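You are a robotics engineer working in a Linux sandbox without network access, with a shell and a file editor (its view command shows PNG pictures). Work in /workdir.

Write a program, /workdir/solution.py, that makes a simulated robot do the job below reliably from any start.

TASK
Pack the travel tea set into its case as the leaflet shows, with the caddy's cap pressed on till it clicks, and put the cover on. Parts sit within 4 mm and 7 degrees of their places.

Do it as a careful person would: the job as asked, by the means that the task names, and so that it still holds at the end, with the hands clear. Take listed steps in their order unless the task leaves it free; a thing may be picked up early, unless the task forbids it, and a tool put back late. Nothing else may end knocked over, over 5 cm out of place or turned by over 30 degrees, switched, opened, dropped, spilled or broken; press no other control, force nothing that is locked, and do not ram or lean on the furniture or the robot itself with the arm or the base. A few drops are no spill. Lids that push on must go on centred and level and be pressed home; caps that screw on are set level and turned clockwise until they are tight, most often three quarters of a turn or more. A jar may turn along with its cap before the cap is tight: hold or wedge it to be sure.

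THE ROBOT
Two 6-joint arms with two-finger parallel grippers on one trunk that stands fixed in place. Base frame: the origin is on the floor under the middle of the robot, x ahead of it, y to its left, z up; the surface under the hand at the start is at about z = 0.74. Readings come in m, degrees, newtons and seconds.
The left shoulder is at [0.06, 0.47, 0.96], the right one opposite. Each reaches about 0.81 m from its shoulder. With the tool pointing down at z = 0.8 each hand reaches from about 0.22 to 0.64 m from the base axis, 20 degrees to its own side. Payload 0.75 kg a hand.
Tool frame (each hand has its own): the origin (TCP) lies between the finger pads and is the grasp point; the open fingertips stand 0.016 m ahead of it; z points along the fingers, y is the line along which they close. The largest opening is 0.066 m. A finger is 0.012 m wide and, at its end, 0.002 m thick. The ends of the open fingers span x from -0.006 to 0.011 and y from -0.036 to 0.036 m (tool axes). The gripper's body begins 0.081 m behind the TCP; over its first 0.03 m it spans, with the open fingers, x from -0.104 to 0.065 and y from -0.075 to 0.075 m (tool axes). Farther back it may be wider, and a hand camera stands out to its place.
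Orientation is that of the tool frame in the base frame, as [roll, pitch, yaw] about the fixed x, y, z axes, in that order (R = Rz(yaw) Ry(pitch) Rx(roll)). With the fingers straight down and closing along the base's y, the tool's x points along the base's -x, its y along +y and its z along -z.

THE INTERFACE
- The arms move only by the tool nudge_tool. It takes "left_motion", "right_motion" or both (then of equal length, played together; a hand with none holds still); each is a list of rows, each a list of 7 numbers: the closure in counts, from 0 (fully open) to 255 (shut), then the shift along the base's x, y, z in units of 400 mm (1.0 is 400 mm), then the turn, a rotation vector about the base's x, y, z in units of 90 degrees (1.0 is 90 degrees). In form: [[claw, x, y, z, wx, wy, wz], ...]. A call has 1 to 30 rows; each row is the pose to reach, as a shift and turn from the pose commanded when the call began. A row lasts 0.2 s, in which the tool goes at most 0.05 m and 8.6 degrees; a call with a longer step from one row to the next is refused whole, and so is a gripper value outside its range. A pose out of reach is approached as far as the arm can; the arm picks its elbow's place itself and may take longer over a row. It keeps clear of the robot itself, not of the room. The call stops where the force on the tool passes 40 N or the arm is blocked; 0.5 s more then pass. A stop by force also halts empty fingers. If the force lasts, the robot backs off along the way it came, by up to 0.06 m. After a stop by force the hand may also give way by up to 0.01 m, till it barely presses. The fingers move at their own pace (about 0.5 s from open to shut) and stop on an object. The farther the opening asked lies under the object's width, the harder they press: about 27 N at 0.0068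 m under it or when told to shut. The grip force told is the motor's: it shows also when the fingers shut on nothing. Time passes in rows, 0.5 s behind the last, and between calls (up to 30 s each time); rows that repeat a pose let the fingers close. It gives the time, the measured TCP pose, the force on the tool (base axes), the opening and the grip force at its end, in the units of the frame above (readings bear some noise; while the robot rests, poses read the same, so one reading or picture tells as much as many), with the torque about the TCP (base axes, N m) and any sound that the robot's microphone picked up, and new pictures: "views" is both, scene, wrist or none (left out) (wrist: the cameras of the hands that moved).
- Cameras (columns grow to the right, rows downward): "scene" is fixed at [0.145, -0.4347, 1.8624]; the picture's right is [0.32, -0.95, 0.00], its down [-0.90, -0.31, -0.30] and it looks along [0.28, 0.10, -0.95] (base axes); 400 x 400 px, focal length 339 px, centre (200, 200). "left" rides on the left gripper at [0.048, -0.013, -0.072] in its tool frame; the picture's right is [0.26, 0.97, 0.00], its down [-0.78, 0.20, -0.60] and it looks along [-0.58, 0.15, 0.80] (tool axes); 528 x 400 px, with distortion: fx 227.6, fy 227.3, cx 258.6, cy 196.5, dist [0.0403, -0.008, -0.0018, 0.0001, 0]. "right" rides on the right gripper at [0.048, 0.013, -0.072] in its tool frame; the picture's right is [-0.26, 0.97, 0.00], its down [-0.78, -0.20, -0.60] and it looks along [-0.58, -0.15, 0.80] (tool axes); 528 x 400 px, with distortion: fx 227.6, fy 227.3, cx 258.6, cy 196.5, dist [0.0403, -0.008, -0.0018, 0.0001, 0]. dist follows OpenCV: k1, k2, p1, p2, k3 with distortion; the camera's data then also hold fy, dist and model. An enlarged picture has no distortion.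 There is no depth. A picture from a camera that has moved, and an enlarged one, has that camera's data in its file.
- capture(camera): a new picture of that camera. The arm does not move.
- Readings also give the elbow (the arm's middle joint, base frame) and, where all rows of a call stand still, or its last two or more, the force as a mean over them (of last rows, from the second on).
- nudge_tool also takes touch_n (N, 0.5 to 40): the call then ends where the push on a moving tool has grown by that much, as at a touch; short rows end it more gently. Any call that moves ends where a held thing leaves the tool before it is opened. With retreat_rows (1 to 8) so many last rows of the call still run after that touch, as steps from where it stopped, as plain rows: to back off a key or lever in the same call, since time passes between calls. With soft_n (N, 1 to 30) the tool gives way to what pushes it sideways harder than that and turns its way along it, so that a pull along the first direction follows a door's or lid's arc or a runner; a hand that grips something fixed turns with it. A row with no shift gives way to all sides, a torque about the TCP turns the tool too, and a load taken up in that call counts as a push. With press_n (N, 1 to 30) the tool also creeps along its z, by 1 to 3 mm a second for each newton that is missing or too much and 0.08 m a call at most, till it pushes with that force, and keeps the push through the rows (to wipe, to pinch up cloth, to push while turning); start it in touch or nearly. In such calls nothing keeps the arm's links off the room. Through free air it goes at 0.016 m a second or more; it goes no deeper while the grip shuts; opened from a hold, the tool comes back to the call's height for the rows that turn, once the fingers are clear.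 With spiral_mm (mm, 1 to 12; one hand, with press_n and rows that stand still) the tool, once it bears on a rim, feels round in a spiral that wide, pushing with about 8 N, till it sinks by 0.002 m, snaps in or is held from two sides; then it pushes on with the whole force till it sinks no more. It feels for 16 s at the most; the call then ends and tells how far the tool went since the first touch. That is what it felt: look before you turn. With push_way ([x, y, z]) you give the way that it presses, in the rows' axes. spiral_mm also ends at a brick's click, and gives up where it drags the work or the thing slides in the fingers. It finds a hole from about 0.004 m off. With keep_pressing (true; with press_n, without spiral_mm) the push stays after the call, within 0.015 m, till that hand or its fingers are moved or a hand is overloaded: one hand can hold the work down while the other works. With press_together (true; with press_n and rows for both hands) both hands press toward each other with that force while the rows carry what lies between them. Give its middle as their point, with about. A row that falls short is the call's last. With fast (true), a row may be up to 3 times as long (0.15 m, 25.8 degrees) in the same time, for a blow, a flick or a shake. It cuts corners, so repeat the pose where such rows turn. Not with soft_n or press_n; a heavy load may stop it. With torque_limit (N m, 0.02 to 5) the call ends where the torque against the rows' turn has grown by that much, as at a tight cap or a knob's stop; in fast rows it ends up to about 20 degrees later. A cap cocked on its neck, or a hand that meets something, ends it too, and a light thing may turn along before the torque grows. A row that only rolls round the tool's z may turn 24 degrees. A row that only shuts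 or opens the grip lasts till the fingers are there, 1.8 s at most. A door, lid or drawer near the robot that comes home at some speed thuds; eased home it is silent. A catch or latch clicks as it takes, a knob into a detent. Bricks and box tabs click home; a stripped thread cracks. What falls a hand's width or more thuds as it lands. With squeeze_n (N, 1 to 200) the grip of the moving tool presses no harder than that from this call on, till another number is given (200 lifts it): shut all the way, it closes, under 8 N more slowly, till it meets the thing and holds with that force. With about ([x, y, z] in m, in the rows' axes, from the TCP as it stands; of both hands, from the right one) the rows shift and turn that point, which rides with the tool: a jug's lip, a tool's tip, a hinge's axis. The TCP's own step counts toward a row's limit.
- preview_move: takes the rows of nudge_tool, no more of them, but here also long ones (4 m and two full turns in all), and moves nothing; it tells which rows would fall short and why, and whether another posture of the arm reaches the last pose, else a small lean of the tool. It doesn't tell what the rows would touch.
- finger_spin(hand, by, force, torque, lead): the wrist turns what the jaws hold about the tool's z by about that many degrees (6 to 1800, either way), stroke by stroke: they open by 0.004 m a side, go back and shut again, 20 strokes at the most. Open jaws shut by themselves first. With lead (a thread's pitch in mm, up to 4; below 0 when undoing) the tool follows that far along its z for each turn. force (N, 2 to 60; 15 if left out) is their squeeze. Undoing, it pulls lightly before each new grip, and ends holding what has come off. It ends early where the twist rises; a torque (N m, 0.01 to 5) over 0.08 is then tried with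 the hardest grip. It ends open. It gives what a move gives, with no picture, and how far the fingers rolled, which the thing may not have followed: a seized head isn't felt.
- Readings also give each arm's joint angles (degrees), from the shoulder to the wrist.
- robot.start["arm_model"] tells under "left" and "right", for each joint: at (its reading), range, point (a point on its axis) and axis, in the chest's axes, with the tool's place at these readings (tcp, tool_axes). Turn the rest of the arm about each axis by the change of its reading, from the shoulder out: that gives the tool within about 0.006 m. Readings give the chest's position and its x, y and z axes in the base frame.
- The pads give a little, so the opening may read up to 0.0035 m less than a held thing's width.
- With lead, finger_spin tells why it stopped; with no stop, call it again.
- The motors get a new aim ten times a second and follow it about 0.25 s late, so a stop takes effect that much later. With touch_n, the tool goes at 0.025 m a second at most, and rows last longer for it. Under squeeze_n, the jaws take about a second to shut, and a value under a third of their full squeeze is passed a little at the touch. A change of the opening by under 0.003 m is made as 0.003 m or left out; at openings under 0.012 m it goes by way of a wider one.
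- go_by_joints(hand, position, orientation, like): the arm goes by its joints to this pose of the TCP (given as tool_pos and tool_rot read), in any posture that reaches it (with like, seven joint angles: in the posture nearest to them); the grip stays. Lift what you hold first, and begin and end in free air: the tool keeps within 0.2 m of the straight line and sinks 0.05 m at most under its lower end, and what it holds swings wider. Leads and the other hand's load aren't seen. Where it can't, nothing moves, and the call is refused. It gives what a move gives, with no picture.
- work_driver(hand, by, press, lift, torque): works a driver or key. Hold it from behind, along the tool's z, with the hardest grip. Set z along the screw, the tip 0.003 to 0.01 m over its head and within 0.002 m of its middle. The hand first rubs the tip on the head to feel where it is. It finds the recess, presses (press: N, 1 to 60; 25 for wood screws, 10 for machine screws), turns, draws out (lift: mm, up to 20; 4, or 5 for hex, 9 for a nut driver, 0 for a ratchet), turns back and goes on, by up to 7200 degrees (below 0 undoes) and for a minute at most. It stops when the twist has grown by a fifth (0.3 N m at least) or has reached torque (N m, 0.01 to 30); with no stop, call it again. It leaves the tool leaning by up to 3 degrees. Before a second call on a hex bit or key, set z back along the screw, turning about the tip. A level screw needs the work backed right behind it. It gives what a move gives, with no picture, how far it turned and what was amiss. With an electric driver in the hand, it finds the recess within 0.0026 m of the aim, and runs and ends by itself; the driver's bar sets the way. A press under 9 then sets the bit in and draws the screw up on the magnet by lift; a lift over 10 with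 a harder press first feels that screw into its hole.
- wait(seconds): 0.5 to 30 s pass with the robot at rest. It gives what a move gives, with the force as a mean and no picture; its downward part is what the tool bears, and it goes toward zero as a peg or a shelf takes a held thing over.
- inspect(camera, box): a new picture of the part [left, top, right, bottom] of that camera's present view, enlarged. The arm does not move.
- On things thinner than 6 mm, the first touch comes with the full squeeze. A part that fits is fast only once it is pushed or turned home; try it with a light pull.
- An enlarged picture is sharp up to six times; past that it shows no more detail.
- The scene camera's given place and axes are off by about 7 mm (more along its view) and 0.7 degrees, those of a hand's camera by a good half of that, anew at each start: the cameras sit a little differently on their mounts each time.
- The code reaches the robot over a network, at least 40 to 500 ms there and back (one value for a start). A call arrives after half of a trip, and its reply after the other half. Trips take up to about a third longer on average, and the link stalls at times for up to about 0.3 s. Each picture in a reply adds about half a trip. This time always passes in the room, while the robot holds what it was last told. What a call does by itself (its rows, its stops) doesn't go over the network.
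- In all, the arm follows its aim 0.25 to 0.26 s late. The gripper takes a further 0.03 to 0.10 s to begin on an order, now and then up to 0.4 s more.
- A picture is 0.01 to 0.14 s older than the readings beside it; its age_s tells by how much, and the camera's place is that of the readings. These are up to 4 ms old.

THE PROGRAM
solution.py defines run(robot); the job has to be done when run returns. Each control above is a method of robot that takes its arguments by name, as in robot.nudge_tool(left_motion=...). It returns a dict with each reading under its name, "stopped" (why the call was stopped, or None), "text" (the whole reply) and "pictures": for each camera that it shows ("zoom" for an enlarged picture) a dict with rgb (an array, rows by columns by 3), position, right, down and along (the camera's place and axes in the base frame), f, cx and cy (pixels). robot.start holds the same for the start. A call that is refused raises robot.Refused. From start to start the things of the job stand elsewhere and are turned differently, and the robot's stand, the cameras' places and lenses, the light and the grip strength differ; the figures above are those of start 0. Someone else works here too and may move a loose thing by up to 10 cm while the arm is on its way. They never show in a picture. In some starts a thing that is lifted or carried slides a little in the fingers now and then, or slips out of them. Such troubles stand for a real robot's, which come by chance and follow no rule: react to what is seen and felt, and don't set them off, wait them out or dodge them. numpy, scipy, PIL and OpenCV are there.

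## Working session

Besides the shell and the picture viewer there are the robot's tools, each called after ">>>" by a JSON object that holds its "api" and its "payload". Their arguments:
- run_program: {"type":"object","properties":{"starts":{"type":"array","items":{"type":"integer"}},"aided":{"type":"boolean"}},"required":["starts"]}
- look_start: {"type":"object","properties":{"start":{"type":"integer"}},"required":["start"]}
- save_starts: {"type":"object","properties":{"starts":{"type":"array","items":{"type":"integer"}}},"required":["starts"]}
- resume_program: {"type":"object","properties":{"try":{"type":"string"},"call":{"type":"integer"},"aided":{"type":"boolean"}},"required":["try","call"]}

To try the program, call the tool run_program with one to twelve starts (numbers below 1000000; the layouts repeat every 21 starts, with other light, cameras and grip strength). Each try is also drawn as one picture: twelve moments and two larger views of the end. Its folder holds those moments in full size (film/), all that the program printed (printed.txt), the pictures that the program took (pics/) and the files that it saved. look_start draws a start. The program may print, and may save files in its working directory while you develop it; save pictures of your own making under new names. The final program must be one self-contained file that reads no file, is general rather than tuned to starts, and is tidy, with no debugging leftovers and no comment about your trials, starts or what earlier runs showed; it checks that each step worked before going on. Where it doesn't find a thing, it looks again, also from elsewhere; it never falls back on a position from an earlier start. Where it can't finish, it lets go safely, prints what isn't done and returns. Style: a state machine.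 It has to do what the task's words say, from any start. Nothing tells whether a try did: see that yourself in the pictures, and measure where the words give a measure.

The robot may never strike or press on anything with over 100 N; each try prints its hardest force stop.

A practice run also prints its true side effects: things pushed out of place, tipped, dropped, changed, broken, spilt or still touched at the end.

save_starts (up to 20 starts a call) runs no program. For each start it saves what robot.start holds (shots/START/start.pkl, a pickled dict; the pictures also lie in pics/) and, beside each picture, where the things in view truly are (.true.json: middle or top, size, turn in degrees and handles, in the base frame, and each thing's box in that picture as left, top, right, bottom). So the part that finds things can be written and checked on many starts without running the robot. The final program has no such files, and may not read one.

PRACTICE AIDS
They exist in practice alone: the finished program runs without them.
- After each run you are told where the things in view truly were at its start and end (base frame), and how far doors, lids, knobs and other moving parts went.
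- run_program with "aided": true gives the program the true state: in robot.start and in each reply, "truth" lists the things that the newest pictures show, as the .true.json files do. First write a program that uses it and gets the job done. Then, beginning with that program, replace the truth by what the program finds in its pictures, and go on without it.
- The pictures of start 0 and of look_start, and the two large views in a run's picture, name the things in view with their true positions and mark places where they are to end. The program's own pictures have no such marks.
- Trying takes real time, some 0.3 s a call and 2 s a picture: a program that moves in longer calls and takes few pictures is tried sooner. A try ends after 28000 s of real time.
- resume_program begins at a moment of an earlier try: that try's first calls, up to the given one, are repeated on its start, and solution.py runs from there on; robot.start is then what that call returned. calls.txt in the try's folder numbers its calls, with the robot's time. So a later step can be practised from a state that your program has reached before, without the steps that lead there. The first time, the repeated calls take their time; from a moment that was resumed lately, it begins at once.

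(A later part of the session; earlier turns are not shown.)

```bash
cd /workdir; cat src/a_core.py src/b_shapes.py
```

```text
"""Pack the travel tea set into its case in the leaflet's order and put the cover on.

The hand cameras fit the edges of known shapes. The same fits calibrate both arms, so that
things can be set down to about a millimetre. A state machine (see Job) takes each part from
where it lies to its place, by way of a free spot on the table where one arm cannot do both.
"""
import collections
import functools
import itertools

import cv2
import numpy as np
from scipy.linalg import block_diag
from scipy.spatial import ConvexHull
from scipy.spatial.transform import Rotation

MM = 1e-3
DEG = np.pi / 180
UP = np.array([0.0, 0.0, 1.0])
HANDS = ("left", "right")
inv = np.linalg.inv
norm = np.linalg.norm


# ---------------------------------------------------------------- poses

def pose(rotation=None, position=(0.0, 0.0, 0.0)):
    """A 4 x 4 pose, or a stack of them."""
    rotation = np.eye(3) if rotation is None else np.asarray(rotation)
    position = np.asarray(position, float)
    T = np.zeros(np.broadcast_shapes(rotation.shape[:-2], position.shape[:-1]) + (4, 4))
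    T[..., :3, :3], T[..., :3, 3], T[..., 3, 3] = rotation, position, 1.0
    return T


def turn(axis, angle):
    """Rotation about the x, y or z axis (0, 1, 2) by an angle or an array of angles."""
    c, s = np.cos(angle), np.sin(angle)
    i, j = (axis + 1) % 3, (axis + 2) % 3
    R = np.zeros(np.shape(angle) + (3, 3))
    R[..., axis, axis], R[..., i, i], R[..., j, j], R[..., j, i], R[..., i, j] = 1.0, c, c, s, -s
    return R


def exp6(x):
    return pose(Rotation.from_rotvec(x[..., 3:]).as_matrix(), x[..., :3])


def log6(T):
    return np.r_[T[:3, 3], Rotation.from_matrix(T[:3, :3]).as_rotvec()]


def apply(T, points):
    return points @ np.swapaxes(T[..., :3, :3], -1, -2) + (T[..., None, :3, 3] if T.ndim > 2 else T[:3, 3])


def shifted(T, by):
    T = T.copy()
    T[..., :3, 3] += by
    return T


def unit(v):
    return v / (norm(v, axis=-1, keepdims=True) + 1e-12)


def heading(T):
    return np.arctan2(T[1, 0], T[0, 0])


def lean(T):
    """Angle between a pose's z axis and the vertical."""
    return np.arccos(np.clip(T[..., 2, 2], -1.0, 1.0))


def levelled(T):
    """The pose after the smallest turn that sets its z axis upright."""
    axis = np.cross(T[:3, 2], UP)
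    axis = unit(axis) if norm(axis) > 1e-9 else T[:3, 0]
    return pose(Rotation.from_rotvec(axis * lean(T)).as_matrix() @ T[:3, :3], T[:3, 3])


def pointing(azimuth, tilt=0.0, roll=0.0):
    """Tool rotation with the fingers leaning from straight down toward an azimuth."""
    return turn(2, azimuth) @ turn(1, np.pi - tilt) @ turn(2, roll)


def between(A, B, count):
    """Poses on the straight way from A to B, A left out."""
    share = np.arange(1, count + 1)[:, None] / count
    rotvec = Rotation.from_matrix(B[:3, :3] @ A[:3, :3].T).as_rotvec()
    return pose(Rotation.from_rotvec(share * rotvec).as_matrix() @ A[:3, :3],
                A[:3, 3] + share * (B[:3, 3] - A[:3, 3]))


def spread(shift, tilt, spin=None, rise=None):
    """Standard deviations of a pose in its own axes, from millimetres and degrees."""
    return np.array([shift * MM, shift * MM, (shift if rise is None else rise) * MM,
                     tilt * DEG, tilt * DEG, (tilt if spin is None else spin) * DEG])


def twists(axes, points, T):
    """How a pose moves, in its own axes, when turned about each of some axes."""
    return np.c_[np.cross(axes, T[:3, 3] - points) @ T[:3, :3], axes @ T[:3, :3]].T


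def frame_twists(frame, T):
    """How a pose moves, in its own axes, when shifted along and turned about a frame's axes."""
    slides = np.r_[T[:3, :3].T @ frame[:3, :3], np.zeros((3, 3))]
    return np.c_[slides, twists(frame[:3, :3].T, frame[:3, 3], T)]


# ---------------------------------------------------------------- arm kinematics

UPPER_ARM, FOREARM, HAND_LENGTH, ELBOW_SET = 0.30594, 0.3, 0.1997, np.arctan2(0.06, 0.3)
REACH = 0.6
JOINT_LOW = np.array([-110, -70, 27.3, -110, 14, -168]) * DEG
JOINT_SLACK = np.array([5, 5, 6.5, 10, 6, 6]) * DEG
JOINT_HIGH = np.array([110, 69.5, 160, 110, 120, 168]) * DEG


def chain(base, q):
    """Tool pose, joint axes and points on them for waist, shoulder, elbow and three wrist angles."""
    q = np.moveaxis(np.asarray(q), -1, 0)
    shoulder, waist = base[:3, 3], base[:3, :3] @ turn(2, q[0])
    elbow = shoulder + UPPER_ARM * (waist @ turn(1, q[1] + ELBOW_SET))[..., 2]
    forearm = waist @ turn(1, q[1] + q[2])
    wrist = elbow + FOREARM * forearm[..., 2]
    rolled = forearm @ turn(2, q[3])
    R = rolled @ turn(1, q[4]) @ turn(2, q[5])
    axes = [waist[..., 2], waist[..., 1], waist[..., 1], forearm[..., 2], rolled[..., 1], R[..., 2]]
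    points = [shoulder + 0 * elbow, shoulder + 0 * elbow, elbow, wrist, wrist, wrist]
    return pose(R, wrist + HAND_LENGTH * R[..., 2]), np.stack(axes, -2), np.stack(points, -2)


def joints(base, T):
    """Elbow-up joint angles for tool poses; a pose out of reach gives a straight elbow."""
    T = inv(base) @ T
    R = T[..., :3, :3]
    d = T[..., :3, 3] - HAND_LENGTH * R[..., 2]
    far = norm(d, axis=-1)
    waist = np.arctan2(d[..., 1], d[..., 0])
    bend = np.arccos(np.clip((far ** 2 - UPPER_ARM ** 2 - FOREARM ** 2) / (2 * UPPER_ARM * FOREARM), -1, 1))
    upper = (np.arctan2(norm(d[..., :2], axis=-1), d[..., 2])
             - np.arctan2(FOREARM * np.sin(bend), UPPER_ARM + FOREARM * np.cos(bend)))
    M = np.swapaxes(turn(2, waist) @ turn(1, upper + bend), -1, -2) @ R
    return np.stack([waist, upper - ELBOW_SET, bend + ELBOW_SET, np.arctan2(M[..., 1, 2], M[..., 0, 2]),
                     np.arccos(np.clip(M[..., 2, 2], -1, 1)), np.arctan2(M[..., 2, 1], -M[..., 2, 0])], -1)


# ---------------------------------------------------------------- shapes (given in millimetres)

class Convex:
    """A convex solid: the hull of 3-D corners, or an (r, z) profile turned about the z axis."""

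    def __init__(self, corners):
        corners = np.array(corners, float) * MM
        self.round = corners.shape[1] == 2
        if self.round:
            a = np.arange(64) * np.pi / 32
            r, z = corners[:, :1], corners[:, 1:]
            self.points = np.stack([r * np.cos(a), r * np.sin(a), z + 0 * a], -1).reshape(-1, 3)
            corners = np.r_[corners, corners * [-1, 1]]
        else:
            self.points = corners
        planes = np.unique(ConvexHull(corners).equations.round(7), axis=0)
        self.planes = planes[planes[:, 0] >= 0] if self.round else planes

    def gap(self, P):
        """Distance of points from the surface, negative inside."""
        if self.round:
            P = np.stack([np.hypot(P[..., 0], P[..., 1]), P[..., 2]], -1)
        return (P @ self.planes[:, :-1].T + self.planes[:, -1]).max(-1)

    def outline(self, eye, count):
        """Points and tangents of the silhouette as seen from an eye."""
        rays = self.points - eye
        along = unit(rays.mean(0))
        across = unit(np.cross(along, [0.31, 0.57, 0.76]))
        flat = rays @ np.stack([across, np.cross(along, across)], 1) / np.maximum(rays @ along, MM)[:, None]
        ring = cv2.convexHull((flat * 1000).astype(np.float32), returnPoints=False)[:, 0]
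        ring = np.r_[ring, ring[0]]
        length = np.r_[0, np.cumsum(norm(np.diff(flat[ring], axis=0), axis=1))]
        at = (np.arange(count) + 0.5) / count * length[-1]
        i = np.searchsorted(length, at) - 1
        a, b = self.points[ring[i]], self.points[ring[i + 1]]
        return a + ((at - length[i]) / (length[i + 1] - length[i]))[:, None] * (b - a), unit(b - a)


def box(x, y, z):
    return Convex(list(itertools.product(x, y, z)))


def circle(r, z, count=40, centre=(0, 0), ridge=0.0):
    """Edge samples: point, tangent, and the half width of a bright band (0 for a plain edge)."""
    a = (np.arange(count) + 0.5) * 2 * np.pi / count
    c, s, o = np.cos(a), np.sin(a), np.zeros(count)
    return np.stack([(centre[0] + r * c) * MM, (centre[1] + r * s) * MM, o + z * MM, -s, c, o, o + ridge * MM], 1)


def line(a, b, step=6.0):
    a, b = np.array(a, float), np.array(b, float)
    count = max(2, int(norm(b - a) / step))
    share = (np.arange(count)[:, None] + 0.5) / count
    return np.c_[(a + share * (b - a)) * MM, np.tile(np.r_[unit(b - a), 0.0], (count, 1))]


def rectangle(x, y, z, step=6.0, centre=(0, 0)):
    corners = [(centre[0] + i * x, centre[1] + j * y, z) for i, j in ((-1, -1), (1, -1), (1, 1), (-1, 1))]
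    return np.concatenate([line(corners[k - 1], corners[k], step) for k in range(4)])


def band(r, z, out, up, *paints, count=16, centre=(0, 0)):
    """A colour patch: points on a circle, their normals, and the paints that they may show."""
    rows = circle(r, z, count, centre)
    return rows[:, :3], unit(np.c_[out * rows[:, 4], -out * rows[:, 3], np.full(count, up)]), paints


def spots(points, *paints, normal=UP):
    """A colour patch of single points."""
    points = np.array(list(points), float) * MM
    return points, np.tile(normal, (len(points), 1)), paints


def frame(x, y, z, *paints, step=40.0, out=0.0):
    """A colour patch along a rectangle."""
    rows = rectangle(x, y, z, step)
    return rows[:, :3], unit(np.c_[out * rows[:, 4], -out * rows[:, 3], np.ones(len(rows))]), paints


class Shape:
    """Convex pieces, the edges drawn on them, the silhouettes that are edges too (piece, samples,
    lowest and highest z), and the colour patches. The rims of a thing that
    has fallen over are not lit, so plain edges then stand in for the bright bands. A hollow thing
    hides its own edges only behind its walls."""

    def __init__(self, pieces, edges=(), outlines=(), patches=(), walls=None):
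        self.pieces, self.patches, self.round = pieces, patches, pieces[0].round
        self.walls = Shape(walls) if walls else self
        self.points = np.concatenate([piece.points for piece in pieces])
        self.outlines = [(pieces[i], *rest) for i, *rest in outlines]
        self.edges = np.concatenate(edges) if edges else np.zeros((0, 7))
        self.plain = self.edges.copy()
        self.plain[:, :2] -= 0.8 * self.plain[:, 6:] * unit(self.plain[:, :2])
        self.plain[:, 6] = 0
        low, high = self.points.min(0), self.points.max(0)
        self.middle, self.height = (low + high) / 2, high[2]
        self.corners = np.array([self.middle] + list(itertools.product(*zip(low, high))))
        self.size = norm(self.points - self.middle, axis=1).max()
        self.radius = norm(self.points[:, :2], axis=1).max()

    def gap(self, P):
        return np.min([piece.gap(P) for piece in self.pieces], axis=0)


# A colour is log green, log red less that, and log blue less that, all against the fingers' grey.
TINTS = np.float32([[0, 1, 0], [1, -1, -1], [0, 0, 1]])
PAINTS = {name: np.float32(values) for name, values in {
    "table": (1.0, -0.12, -0.07, 0.22, 0.025, 0.025), "wood": (1.35, 0.165, -0.32, 0.17, 0.035, 0.065),
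    "foam": (1.1, 0.03, -0.01, 0.15, 0.02, 0.02), "paper": (1.58, 0.0, 0.0, 0.14, 0.025, 0.025),
    "wicker": (1.05, 0.2, -0.33, 0.22, 0.045, 0.07), "cloth": (0.7, 0.25, -0.1, 0.36, 0.27, 0.2),
    "handle": (0.6, 0.2, -0.1, 0.29, 0.06, 0.055), "rim": (1.46, 0.02, -0.085, 0.15, 0.035, 0.035),
    "green": (1.04, -0.06, -0.24, 0.12, 0.04, 0.04), "green inside": (0.92, -0.15, -0.15, 0.16, 0.025, 0.025),
    "blue": (0.42, -0.06, 0.21, 0.17, 0.08, 0.08), "blue inside": (0.9, -0.05, 0.025, 0.15, 0.015, 0.02),
    "white": (1.08, 0.04, -0.09, 0.14, 0.055, 0.05), "white inside": (0.95, 0.0, -0.018, 0.16, 0.015, 0.02),
    "black": (0.0, 0.19, -0.3, 0.22, 0.04, 0.06), "black inside": (-0.35, 0.2, -0.18, 0.25, 0.075, 0.09),
    "clay": (0.2, 0.56, -0.29, 0.12, 0.04, 0.04), "clay inside": (-0.4, 0.51, -0.17, 0.22, 0.1, 0.075),
    "cream": (1.19, 0.085, -0.21, 0.12, 0.025, 0.03), "cream inside": (0.68, 0.05, -0.175, 0.24, 0.022, 0.045),
    "foil": (1.25, 0.1, -0.4, 0.29, 0.055, 0.13), "label": (0.1, 0.85, -0.28, 0.2, 0.13, 0.075),
    "tin": (1.45, 0.0, -0.025, 0.24, 0.03, 0.032), "tin side": (0.58, 0.16, -0.3, 0.15, 0.1, 0.1),
    "steel": (1.55, -0.025, 0.015, 0.23, 0.03, 0.03), "steel inside": (0.92, -0.03, 0.055, 0.25, 0.016, 0.02),
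    "mesh": (0.72, 0.08, -0.2, 0.16, 0.1, 0.09), "lid": (0.87, 0.335, -0.09, 0.12, 0.04, 0.04),
    "scoop": (0.56, 0.28, -0.33, 0.18, 0.05, 0.11),
}.items()}
PAINTS.update({name + " lit": (values + np.float32([0.25, 0, 0, 0.15, 0.01, 0.01])) for name, values in PAINTS.items()})
GROUND = ("table", "wood")


def vessel(profile, rim, inside, outside):
    top, wide = profile[-1][1], max(r for r, _ in profile)
    return Shape([Convex(profile)], [circle(rim, top, 56, ridge=1.6)], [(0, 64, 3.0, top - 4.0)],
                 [band(0.6 * rim, top, 0, 1, inside, count=8), band(rim, top, 0, 1, "rim"),
                  band(wide - 1, np.tile([0.35, 0.55, 0.75], 10) * top, 1, -0.2, outside, count=30), band(wide + 8, 0, 1, 0.3, *GROUND)])


def cup(inside, outside):
    return vessel([(14, 0), (18.3, 4.5), (20.6, 9), (22, 15), (23.4, 33.4)], 22.07, inside, outside)


def trough(section, *sides):
    return Convex([(x, side * y, z) for x in (-53, 53) for side in sides for y, z in section])


PARTS = {
    "scoop": Shape(
        [trough([(0, 0), (4, 0.6), (8, 3.4), (10.3, 7), (11, 11), (11, 15)], -1, 1)],
        [line((-52, y, 15), (52, y, 15), 4) for y in (-11, -8.2, 8.2, 11)]
        + [line((x, side * a[0], a[1]), (x, side * b[0], b[1]), 1.2) for x in (-53, 53) for side in (-1, 1)
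           for a, b in (((0, 2.4), (6.2, 5)), ((6.2, 5), (8.2, 10)), ((8.2, 15), (11, 15)))],
        [(0, 90, -1, 14.5)],
        [spots(itertools.product(range(-30, 31, 12), (-5, 5), [8]), "scoop"),
         spots(itertools.product((-47, 47), (-5, 0, 5), [6]), "scoop"), frame(62, 21, 4, *GROUND, step=14, out=0.5)],
        [trough(part, side) for side in (-1, 1) for part in ([(0, 0), (4, 0.6), (8, 3.4), (6.2, 5), (0, 2.4)],
                                                             [(8, 3.4), (11, 9), (11, 15), (8.2, 15), (6.2, 5)])]),
    "green cup": cup("green inside", "green"),
    "blue cup": cup("blue inside", "blue"),
    "white cup": cup("white inside", "white"),
    "black cup": cup("black inside", "black"),
    "pot": vessel([(21, 0), (27.7, 6), (29.6, 11), (30, 17), (29.6, 30), (28.5, 45.3)], 27.3, "clay inside", "clay"),
    "pitcher": vessel([(19, 0), (24.4, 6), (26.4, 11), (27, 17), (26.4, 35), (25.2, 59.5)], 24.05, "cream inside", "cream"),
    "caddy": Shape(
        [Convex([(21.5, 0), (22.5, 1), (22.5, 50), (21.5, 51)]), Convex([(20, 51), (20, 61.5), (18.5, 63)])],
        [circle(18.7, 63), circle(22.5, 44.7), circle(22.5, 2)], [(0, 56, 8, 49), (1, 40, 54, 61)],
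        [band(12, 63, 0, 1, "foil"), band(22.5, 36, 1, 0, "label"), band(22.5, 14, 1, 0, "label"),
         band(31, 0, 1, 0.3, *GROUND)]),
    "cap": Shape(
        [Convex([(23, 0), (23, 14.5), (21.5, 16)])], [circle(21.3, 16, 56)], [(0, 56, -1, 14)],
        [band(18, 16, 0, 1, "tin"), band(8, 16, 0, 1, "tin", count=6), band(23, 7, 1, 0, "tin side"),
         band(31, 0, 1, 0.6, *GROUND)]),
    "infuser": Shape(
        [Convex([(27, 28), (27, 37)]), Convex([(21, 0), (23, 2), (23, 28)])],
        [circle(25.3, 37, 56, ridge=1.8)], [(0, 56, 27, 36), (1, 48, -1, 27)],
        [band(14, 37, 0, 1, "steel inside", count=8), band(25, 37, 0, 1, "steel"), band(23, 14, 1, -0.4, "mesh"),
         band(34, 0, 1, 0.3, *GROUND)]),
    "lid": Shape(
        [Convex([(26.5, 6), (27.6, 7.5), (27.2, 9), (18, 12), (7, 14)]),
         Convex([(7.3, 13), (8, 24.5), (6.3, 27)]), Convex([(21, 0), (21, 6)])],
        [], [(0, 72, 0, 30)],
        [band(23, 10, 0, 1, "lid"), band(12, 13, 0, 1, "lid", count=8), band(36, 2, 1, 0.8, *GROUND)]),
}

FOAM, FLOOR = 26.0, 7.0
POCKETS = {"green cup": (-102, -24.1, 22.7), "blue cup": (-34, -24.1, 22.7), "white cup": (34, -24.1, 22.7),
           "black cup": (102, -24.1, 22.7), "pot": (-88, 46.9, 30.9), "pitcher": (5, 46.9, 27.95),
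           "caddy": (92, 46.9, 23.4)}
SLOT = (0, -71.8)
CASE = Shape(
    [box((-138.5, 138.5), (-93.5, 93.5), (0, FOAM)), box((-146, 146), (-101, 101), (0, FLOOR))],
    [circle(r, FOAM, 32, (x, y)) for x, y, r in POCKETS.values()]
    + [rectangle(54.06, 12.1, FOAM, centre=SLOT), rectangle(134.75, 89.25, FOAM)], [],
    [spots(itertools.product(range(-120, 121, 60), (-70, 8), [FOAM]), "foam"), frame(124, 82, FOAM, "foam"),
     spots([(x + i, y + j, FLOOR + 4) for x, y, _ in list(POCKETS.values())[4:] for i, j in ((-7, 0), (7, 0), (0, 7), (0, -7))], "wood"),
     frame(166, 121, 0, *GROUND, out=0.5)])
COVER = Shape(
    [box((-144.1, 144.1), (-99.2, 99.2), (0, 86.8)), box((-54.2, 54.2), (-7.7, 7.7), (107, 118)),
     box((-46, 46), (-5, 5), (86.8, 107))],
    [rectangle(144.1, 99.2, 86.8, 8)], [(0, 150, -1, 86), (1, 60, 100, 130)],
    [frame(130, 85, 87, "wood", step=70), spots([(x, 0, 116) for x in range(-36, 37, 12)], "handle"),
     frame(165, 120, 0, "table", out=3.0), frame(80, 50, 87, "wood")])
BOARD = Shape(
    [box((-140, 140), (-160, 160), (0, 8))], [], [(0, 200, -1, 30)],
    [frame(128, 148, 8, "wood"), frame(154, 174, 0, "table", out=0.3)])
BASKET = Shape(
    [Convex([(i * x, j * y, z) for i in (-1, 1) for j in (-1, 1) for x, y, z in ((200, 135, 0), (205, 140, 77))]),
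     Convex([(i * x, j * y, z) for i in (-1, 1) for j in (-1, 1) for x, y, z in ((195, 130, 77), (170, 60, 138))])],
    [], [], [frame(199, 134, 72, "wicker"), frame(175, 110, 40, "wicker", "cloth"), frame(222, 157, 0, "table", out=2.0)])
LEAFLET = Shape(
    [Convex([(x, y, z) for y in (-210, 210) for x, z in ((-96.5, 0), (96.5, 0), (0, 265))])], [], [],
    [spots([(-96.5 + 0.364 * z, y, z) for y in range(-195, 196, 30) for z in (8, 50)], "paper", normal=(-0.94, 0, 0.34)),
     spots([(-96.5 + 0.364 * z, y, z) for y in (-200, 200) for z in range(20, 200, 30)], "paper", normal=(-0.94, 0, 0.34)),
     spots([(-108, y, 0) for y in range(-200, 201, 25)] + [(x, y, 0) for x in (-90, -70) for y in (-230, 230)], "table")])

PAD_X, TIP = 2.4, 17.0


def fingers(width):
    """Both fingers of a gripper that is open by a width (m), in the tool frame."""
    def corner(x, y, z):
        return PAD_X + x, side * (width / MM / 2 + y), z

    pieces, edges = [], []
    for side in (-1, 1):
        pieces.append(Convex([corner(s * x, y, z) for s in (-1, 1) for x, y, z in (
            (5.1, 0, TIP), (5.1, 2.5, TIP), (13.5, 17.5, -21), (27, 6, -47), (19, 25, -47), (22, 8, -75), (20, 27, -75))]))
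        edges += [line(corner(4, 0, TIP), corner(-4, 0, TIP), 1.0), line(corner(5.1, 2.5, TIP), corner(13.45, 17.5, -21), 2.5),
                  line(corner(-5.1, 0, TIP), corner(-24.85, 5.5, -41), 3.5)]
    return Shape(pieces, edges)


class Body:
    """A thing in the room."""

    def __init__(self, name, shape, T):
        self.name, self.shape, self.T = name, shape, T

    @property
    def middle(self):
        return apply(self.T, self.shape.middle)

    def gap(self, P):
        return self.shape.gap(apply(inv(self.T), P))
```

```bash
cd /workdir; cat src/c_view.py src/d_map.py
```

```text
# ---------------------------------------------------------------- pictures and edge fitting

GAMMA = 2.2


def camera_pose(picture):
    u, _, v = np.linalg.svd(np.stack([picture["right"], picture["down"], picture["along"]], 1))
    return pose(u @ v, picture["position"])


def read(image, uv):
    if uv.ndim == 2:
        return read(image, uv[None])[0]
    uv = uv.astype(np.float32)
    return cv2.remap(image, uv[..., 0], uv[..., 1], cv2.INTER_LINEAR)


class Shot:
    """A hand camera's picture, with the joint readings and the opening that go with it."""

    def __init__(self, arm, picture):
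        self.arm, self.fingers, self.play, self.cached = arm, fingers(arm.width), np.zeros(6), (None, None)
        self.q = joints(arm.given_base, camera_pose(picture) @ inv(arm.given_mount))
        self.focal = np.float32([picture["f"], picture["fy"]])
        self.centre = np.float32([picture["cx"], picture["cy"]]) - 0.5
        self.distortion = np.float32(picture["dist"])
        self.light = cv2.GaussianBlur(picture["rgb"].astype(np.float32) ** GAMMA, (0, 0), 0.7)
        self.colour, self.paints = np.log(self.light ** (1 / GAMMA) + 12) @ TINTS, {}
        self.open = np.zeros(self.light.shape[:2], np.uint8)
        self.open[2:-2, 2:-2] = 255

    @property
    def tool(self):
        q = self.q + self.arm.offset + self.play
        key = q.tobytes() + self.arm.base.tobytes()
        if key != self.cached[0]:
            self.cached = key, chain(self.arm.base, q)[0]
        return self.cached[1]

    @property
    def camera(self):
        return self.tool @ self.arm.mount

    def mask_fingers(self):
        """Leave out the pixels that the fingers hide, and take their grey as the colour reference."""
        mask = np.zeros_like(self.open)
        for piece in self.fingers.pieces:
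            hull = cv2.convexHull(self.pixels(apply(inv(self.arm.mount), piece.points)).astype(np.float32))
            cv2.fillConvexPoly(mask, np.round(hull).astype(np.int32), 255)
        inside = self.colour[cv2.erode(mask, np.ones((9, 9))) > 0]
        self.colour -= np.median(inside[inside[:, 0] <= np.percentile(inside[:, 0], 75)], axis=0)
        self.open[cv2.dilate(mask, np.ones((7, 7))) > 0] = 0

    def painted(self, paints):
        """A picture of how well each pixel fits any of some paints (0 to 255)."""
        for name in set(paints) - set(self.paints):
            off = np.square((self.colour - PAINTS[name][:3]) / PAINTS[name][3:]) @ np.float32([1, 1, 1]) / 7
            self.paints[name] = (255 / (1 + off * off * off)).astype(np.uint8)
        return functools.reduce(np.maximum, (self.paints[name] for name in paints))

    def pixels(self, P):
        """Pixel places of points given in the camera's frame."""
        depth = np.maximum(P[..., 2], MM)
        x, y = np.clip(P[..., 0] / depth, -9, 9), np.clip(P[..., 1] / depth, -9, 9)
        k1, k2, p1, p2, k3 = self.distortion
        r = np.minimum(x * x + y * y, 3.0)
        gain = 1 + r * (k1 + r * (k2 + r * k3)) + 2 * p1 * y + 2 * p2 * x
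        return np.stack([x * gain + p2 * r, y * gain + p1 * r], -1) * self.focal + self.centre

    def shows(self, points):
        """Which points of the room lie in the open part of the picture."""
        uv = self.pixels(apply(inv(self.camera), points)).round().astype(int)
        return self.open[np.clip(uv[..., 1], 0, len(self.open) - 1), np.clip(uv[..., 0], 0, len(self.open[0]) - 1)] > 0

    def samples(self, shape, T, others):
        """A shape's visible drawn edges, and its silhouettes where they keep clear of those."""
        camera, fallen = self.camera, lean(T) > 35 * DEG
        seen, parts = inv(camera) @ T, [shape.plain if fallen else shape.edges]
        for piece, count, low, high in shape.outlines:
            P, tangents = piece.outline(inv(seen)[:3, 3], count)
            parts.append(np.c_[P, tangents, np.zeros(count)][fallen | (P[:, 2] > low * MM) & (P[:, 2] < high * MM)])
        rows = np.concatenate(parts)
        some = np.flatnonzero(self.shows(apply(T, rows[:, :3])))
        some = some[~hidden(camera[:3, 3], apply(T, rows[some, :3]), [Body("", shape.walls, T)], -0.6 * MM)]
        P, drawn = apply(seen, rows[some, :3]), some < len(parts[0])
        uv = self.pixels(P)
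        apart = norm(uv[:, None] - uv[drawn], axis=2).min(1, initial=np.inf)
        rows = rows[some[drawn | (apart > 3 + 0.4 / np.maximum(P[:, 2], 0.05))]]
        return rows[~hidden(camera[:3, 3], apply(T, rows[:, :3]), others, 1.5 * MM)]

    def edges(self, shape, T, others):
        """A shape's visible edge samples: pixel, normal, band half width, and slope by pose."""
        rows = self.samples(shape, T, others)
        T = inv(self.camera) @ T
        P = apply(T, rows[:, :3])
        uv = self.pixels(P)
        tangent = unit(self.pixels(P + 1e-4 * rows[:, 3:6] @ T[:3, :3].T) - uv)
        normal = np.stack([tangent[:, 1], -tangent[:, 0]], 1)
        slope = np.stack([((self.pixels(P + 1e-5 * T[:3, k]) - uv) * normal).sum(1) / 1e-5 for k in range(3)], 1)
        return uv, normal, rows[:, 6] * norm(slope, axis=1), np.c_[slope, np.cross(rows[:, :3], slope)]

    def response(self, uv, normal, band, offsets):
        """How much like an edge, or like a bright band, the picture is along each normal."""
        tangent = normal[:, None, ::-1] * [-1, 1]
        at = uv[:, None] + offsets[:, None] * normal[:, None]

        def colours(by):
            there = at + by[:, None, None] * normal[:, None]
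            return sum(read(self.light, there + k * tangent) for k in (-1, 0, 1)) / 3

        reach = np.where(band > 0, band * 1.3 + 1.2, 1.0)
        before, after = colours(-reach), colours(reach)
        level = GAMMA * ((before + after).mean(1, keepdims=True) / 2 + 16 ** GAMMA)
        strength = norm((after - before) / level, axis=2)
        if band.any():
            middle = (colours(-0.4 * band) + colours(0.4 * band)) / 2
            rise, fall = (np.maximum((middle - side) / level @ np.float32([0.3, 0.45, 0.75]), 0) for side in (before, after))
            strength = np.where(band[:, None] > 0, np.minimum(rise, fall) + 0.3 * np.sqrt(rise * fall), strength)
        sides = reach[:, None, None] * normal[:, None]
        return strength * (read(self.open, at - sides) > 250) * (read(self.open, at + sides) > 250)


def hidden(eye, P, bodies, margin):
    """Which points lie behind any of the bodies, grown by a margin, as seen from an eye."""
    result = np.zeros(len(P), bool)
    far = norm(P - eye, axis=1)
    rays = (P - eye) / far[:, None]
    for body in bodies:
        middle = body.middle - eye
        nearest = rays @ middle
        half = np.sqrt(np.maximum((body.shape.size + 3 * MM) ** 2 - (middle @ middle - nearest ** 2), 0))
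        end = np.minimum(nearest + half, far - (MM if margin < 0 else 5 * MM))
        some = np.flatnonzero((half > 0) & (end > nearest - half) & ~result)
        if len(some):
            at = end[some, None] - np.linspace(0, 1, 16) ** 1.7 * (end - nearest + half)[some, None]
            result[some] = body.gap(eye + rays[some, None] * at[..., None]).min(1) < margin
    return result


class Fit:
    """A shape's pose from the edges in some shots, searched within sigma of a start pose.

    sigma is in the shape's own axes, or in those of a pivot. information is the weight of the
    result and support the share of edges that agree with it.
    """

    DRAWS = np.random.default_rng(0).normal(size=(600, 6)) * np.linspace(0, 1.3, 600)[:, None] ** 0.5

    def __init__(self, shots, shape, start, sigma, others=(), pivot=None):
        self.T, self.information, self.support, self.count = start, np.zeros((6, 6)), 0.0, 0
        self.root = frame_twists(start if pivot is None else pivot, start) * sigma
        for search in (2.2, 0.7, 0.0, 0.0):
            seen = [(shot, shot.edges(shape, self.T, others)) for shot in shots]
            seen = [(shot, edges) for shot, edges in seen if len(edges[0]) > 7]
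            self.count = sum(len(edges[0]) for _, edges in seen)
            if self.count < 12:
                self.support = 0.0
                return
            J = np.concatenate([edges[3] for _, edges in seen])
            width = np.clip(search * np.percentile(norm(J @ self.root, axis=1), 80), 3.0, 30.0)
            offsets = np.arange(-np.ceil(width) - 1, np.ceil(width) + 1.1, 0.5)
            strength = np.concatenate([shot.response(*edges[:3], offsets) for shot, edges in seen]).astype(np.float32)
            x = self._search(strength, offsets, J, self.root * search / 2.2) if width > 3.0 else np.zeros(6)
            self.T = self.T @ exp6(self._refine(strength, offsets, J, log6(inv(start) @ self.T), x))

    def _search(self, strength, offsets, J, root):
        """The small pose change that lays the most samples on edges, by random search."""
        centre, every = np.zeros(6), np.arange(len(J))
        for scale in (1.0, 0.45, 0.2):
            merit = cv2.GaussianBlur(strength / (strength + 0.15), (0, 1), sigmaX=max(1.0, 0.33 * offsets[-1] * scale))
            trials = centre + self.DRAWS * scale
            index = np.clip(np.round((trials @ (J @ root).T - offsets[0]) * 2).astype(int), 0, len(offsets) - 1)
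            centre = trials[(merit[every, index].mean(1) - 0.001 * (trials ** 2).sum(1)).argmax()]
        return root @ centre

    def _refine(self, strength, offsets, J, strayed, x):
        """Robust least squares on the nearest strong edge of each sample."""
        a, b, c = strength[:, :-2], strength[:, 1:-1], strength[:, 2:]
        peak = np.where((b >= a) & (b > c) & (b > 0.04) & (a > 0) & (c > 0), b / (b + 0.15), 0.0)
        place = offsets[1:-1] + 0.25 * np.clip((a - c) / np.minimum(a - 2 * b + c, -1e-6), -1, 1)
        stiffness, every = inv(self.root @ self.root.T), np.arange(len(J))
        for tolerance in np.geomspace(max(1.5, offsets[-1] / 5), 1.2, 5):
            miss = place - (J @ x)[:, None]
            best = (peak ** 2 * np.exp(-0.5 * (miss / (1.5 * tolerance)) ** 2)).argmax(1)
            miss, found = miss[every, best], peak[every, best]
            weight = min(1.0, 60 / len(J)) / 0.5 ** 2 * found / (1 + (miss / tolerance) ** 2) ** 2
            self.information = J.T @ (J * weight[:, None])
            x = x + np.linalg.solve(self.information + stiffness, J.T @ (weight * miss) - stiffness @ (strayed + x))
        self.support = float(np.mean(np.minimum(found / 0.4, 1) * np.exp(-0.5 * miss ** 2)))
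        return x


def agreement(shots, patch, poses, others):
    """For each pose, the share of a patch's visible points that show its paint."""
    points, normals, paints, poses = np.float32(patch[0]), np.float32(patch[1]), patch[2], np.float32(poses)
    P, N = apply(poses, points), normals @ np.swapaxes(poses[:, :3, :3], 1, 2)
    middles, size = P.mean(1), norm(points - points.mean(0), axis=1).max()
    agreed, seen = np.zeros((2, len(poses)))
    for shot in shots:
        camera = shot.camera.astype(np.float32)
        C = (middles - camera[:3, 3]) @ camera[:3, :3]
        some = np.flatnonzero((np.abs(C[:, :2]) < C[:, 2:] * [1.2, 0.9] + 1.5 * size).all(1))
        if len(some):
            rays = P[some] - camera[:3, 3]
            far = np.einsum("ijk,ijk->ij", rays, rays)
            facing = -np.einsum("ijk,ijk->ij", rays, N[some]) / np.sqrt(far)
            uv = shot.pixels((rays.reshape(-1, 3) @ camera[:3, :3]).reshape(rays.shape))
            weight = (read(shot.open, uv) > 250) * np.clip(3 * facing - 0.3, 0, 1) / (0.3 + far / 0.09)
            if others and weight.any():
                weight[weight > 0] *= ~hidden(camera[:3, 3], P[some][weight > 0], others, 1.5 * MM)
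            agreed[some] += (weight * read(shot.painted(paints), uv)).mean(1) / 255
            seen[some] += weight.mean(1)
    return (agreed + 0.02) / (seen + 0.08)


def likeness(shots, patches, poses, others=()):
    """For each pose, how well the colours in the shots agree with some patches (0 to 1).
    Of many poses, only the better ones are tried on the later patches."""
    score, left = np.ones(len(poses)), np.arange(len(poses))
    for patch in patches:
        left = left[np.argsort(-score[left])[:max(300, len(left) // 5)]] if patch is not patches[0] else left
        for chunk in np.array_split(left, len(left) // 8000 + 1):
            score[chunk] *= agreement(shots, patch, poses[chunk], others) + 0.05
    result = np.zeros(len(poses))
    result[left] = score[left] ** (1 / len(patches)) - 0.05
    return result


# ---------------------------------------------------------------- the map and the arms' calibration

JOINT_DOUBT = np.array([1.5, 0.7, 0.7, 3.5, 2.0, 2.0]) * DEG
MOUNT_DOUBT = spread(3.5, 0.45, rise=6.0)
BASE_DOUBT = np.array([5 * MM, 3 * MM, 2.5 * MM, 0.25 * DEG, 0.25 * DEG, 0.25 * DEG])
PLAY_DOUBT = np.array([0.05, 0.07, 0.08, 0.15, 0.15, 0.15]) * DEG
MODEL_DOUBT = spread(0.25, 0.15)


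def sighting(shot, body, fit):
    """What a fit tells: a body's pose (or, for None, the hand's own) in the camera's frame, and its weight."""
    information = inv(inv(fit.information + 1e-3 * np.eye(6)) + np.diag(MODEL_DOUBT ** 2))
    return shot, body, inv(shot.camera) @ fit.T, information


class Map:
    """A filter over the arms' joint offsets, camera mounts and bases, and the bodies' poses.
    Each of these is a key (owner, attribute) with six numbers of doubt."""

    def __init__(self, arms):
        self.mean, self.doubt = {}, np.zeros((0, 0))
        for arm in arms:
            for part, sigma in (("offset", JOINT_DOUBT), ("mount", MOUNT_DOUBT), ("base", BASE_DOUBT)):
                self.assume(arm, sigma, part)

    def assume(self, owner, sigma, part="T"):
        """Forget what was known of a key, and take its present value to be right within sigma."""
        self.mean[owner, part] = getattr(owner, part)
        self.doubt = np.pad(self.doubt, (0, 6 * len(self.mean) - len(self.doubt)))
        slot = 6 * list(self.mean).index((owner, part)) + np.arange(6)
        self.doubt[slot], self.doubt[:, slot] = 0.0, 0.0
        self.doubt[slot, slot] = sigma ** 2

    def loosen(self, body, sigma):
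        """Allow for a body having moved by about sigma."""
        slot = 6 * list(self.mean).index((body, "T")) + np.arange(6)
        self.doubt[slot, slot] += sigma ** 2

    def solve(self, sightings, keep=False):
        """Robust least squares over some sightings. Only with keep do they count from now on."""
        shots = list(dict.fromkeys(entry[0] for entry in sightings))
        mean = {**self.mean, **{(shot, "play"): np.zeros(6) for shot in shots}}
        slot = {key: 6 * i + np.arange(6) for i, key in enumerate(mean)}
        prior = block_diag(inv(self.doubt), *[np.diag(PLAY_DOUBT ** -2.0)] * len(shots))
        for _ in range(3):
            strayed = [log6(inv(value) @ getattr(*key)) if value.ndim == 2 else getattr(*key) - value
                       for key, value in mean.items()]
            H, g = prior.copy(), prior @ np.concatenate(strayed)
            chains = {shot: chain(shot.arm.base, shot.q + shot.arm.offset + shot.play) for shot in shots}
            for shot, body, seen, information in sightings:
                arm, (tool, axes, points) = shot.arm, chains[shot]
                camera, T = tool @ arm.mount, tool if body is None else body.T
                J = {(arm, "mount"): -frame_twists(camera, T)}
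                if body is not None:
                    J[arm, "offset"] = J[shot, "play"] = -twists(axes, points, T)
                    J[arm, "base"], J[body, "T"] = -frame_twists(arm.base, T), np.eye(6)
                index, J = np.concatenate([slot[key] for key in J]), np.hstack(list(J.values()))
                error = log6(inv(camera @ seen) @ T)
                weight = information / np.sqrt(1 + error @ information @ error / 12)
                H[np.ix_(index, index)] += J.T @ weight @ J
                g[index] += J.T @ weight @ error
            for key, step in zip(mean, -np.linalg.solve(H, g).reshape(-1, 6)):
                value = getattr(*key)
                setattr(*key, value @ exp6(step) if value.ndim == 2 else value + step)
        if keep:
            self.mean = {key: getattr(*key) for key in self.mean}
            self.doubt = inv(H)[:len(self.doubt), :len(self.doubt)]
```

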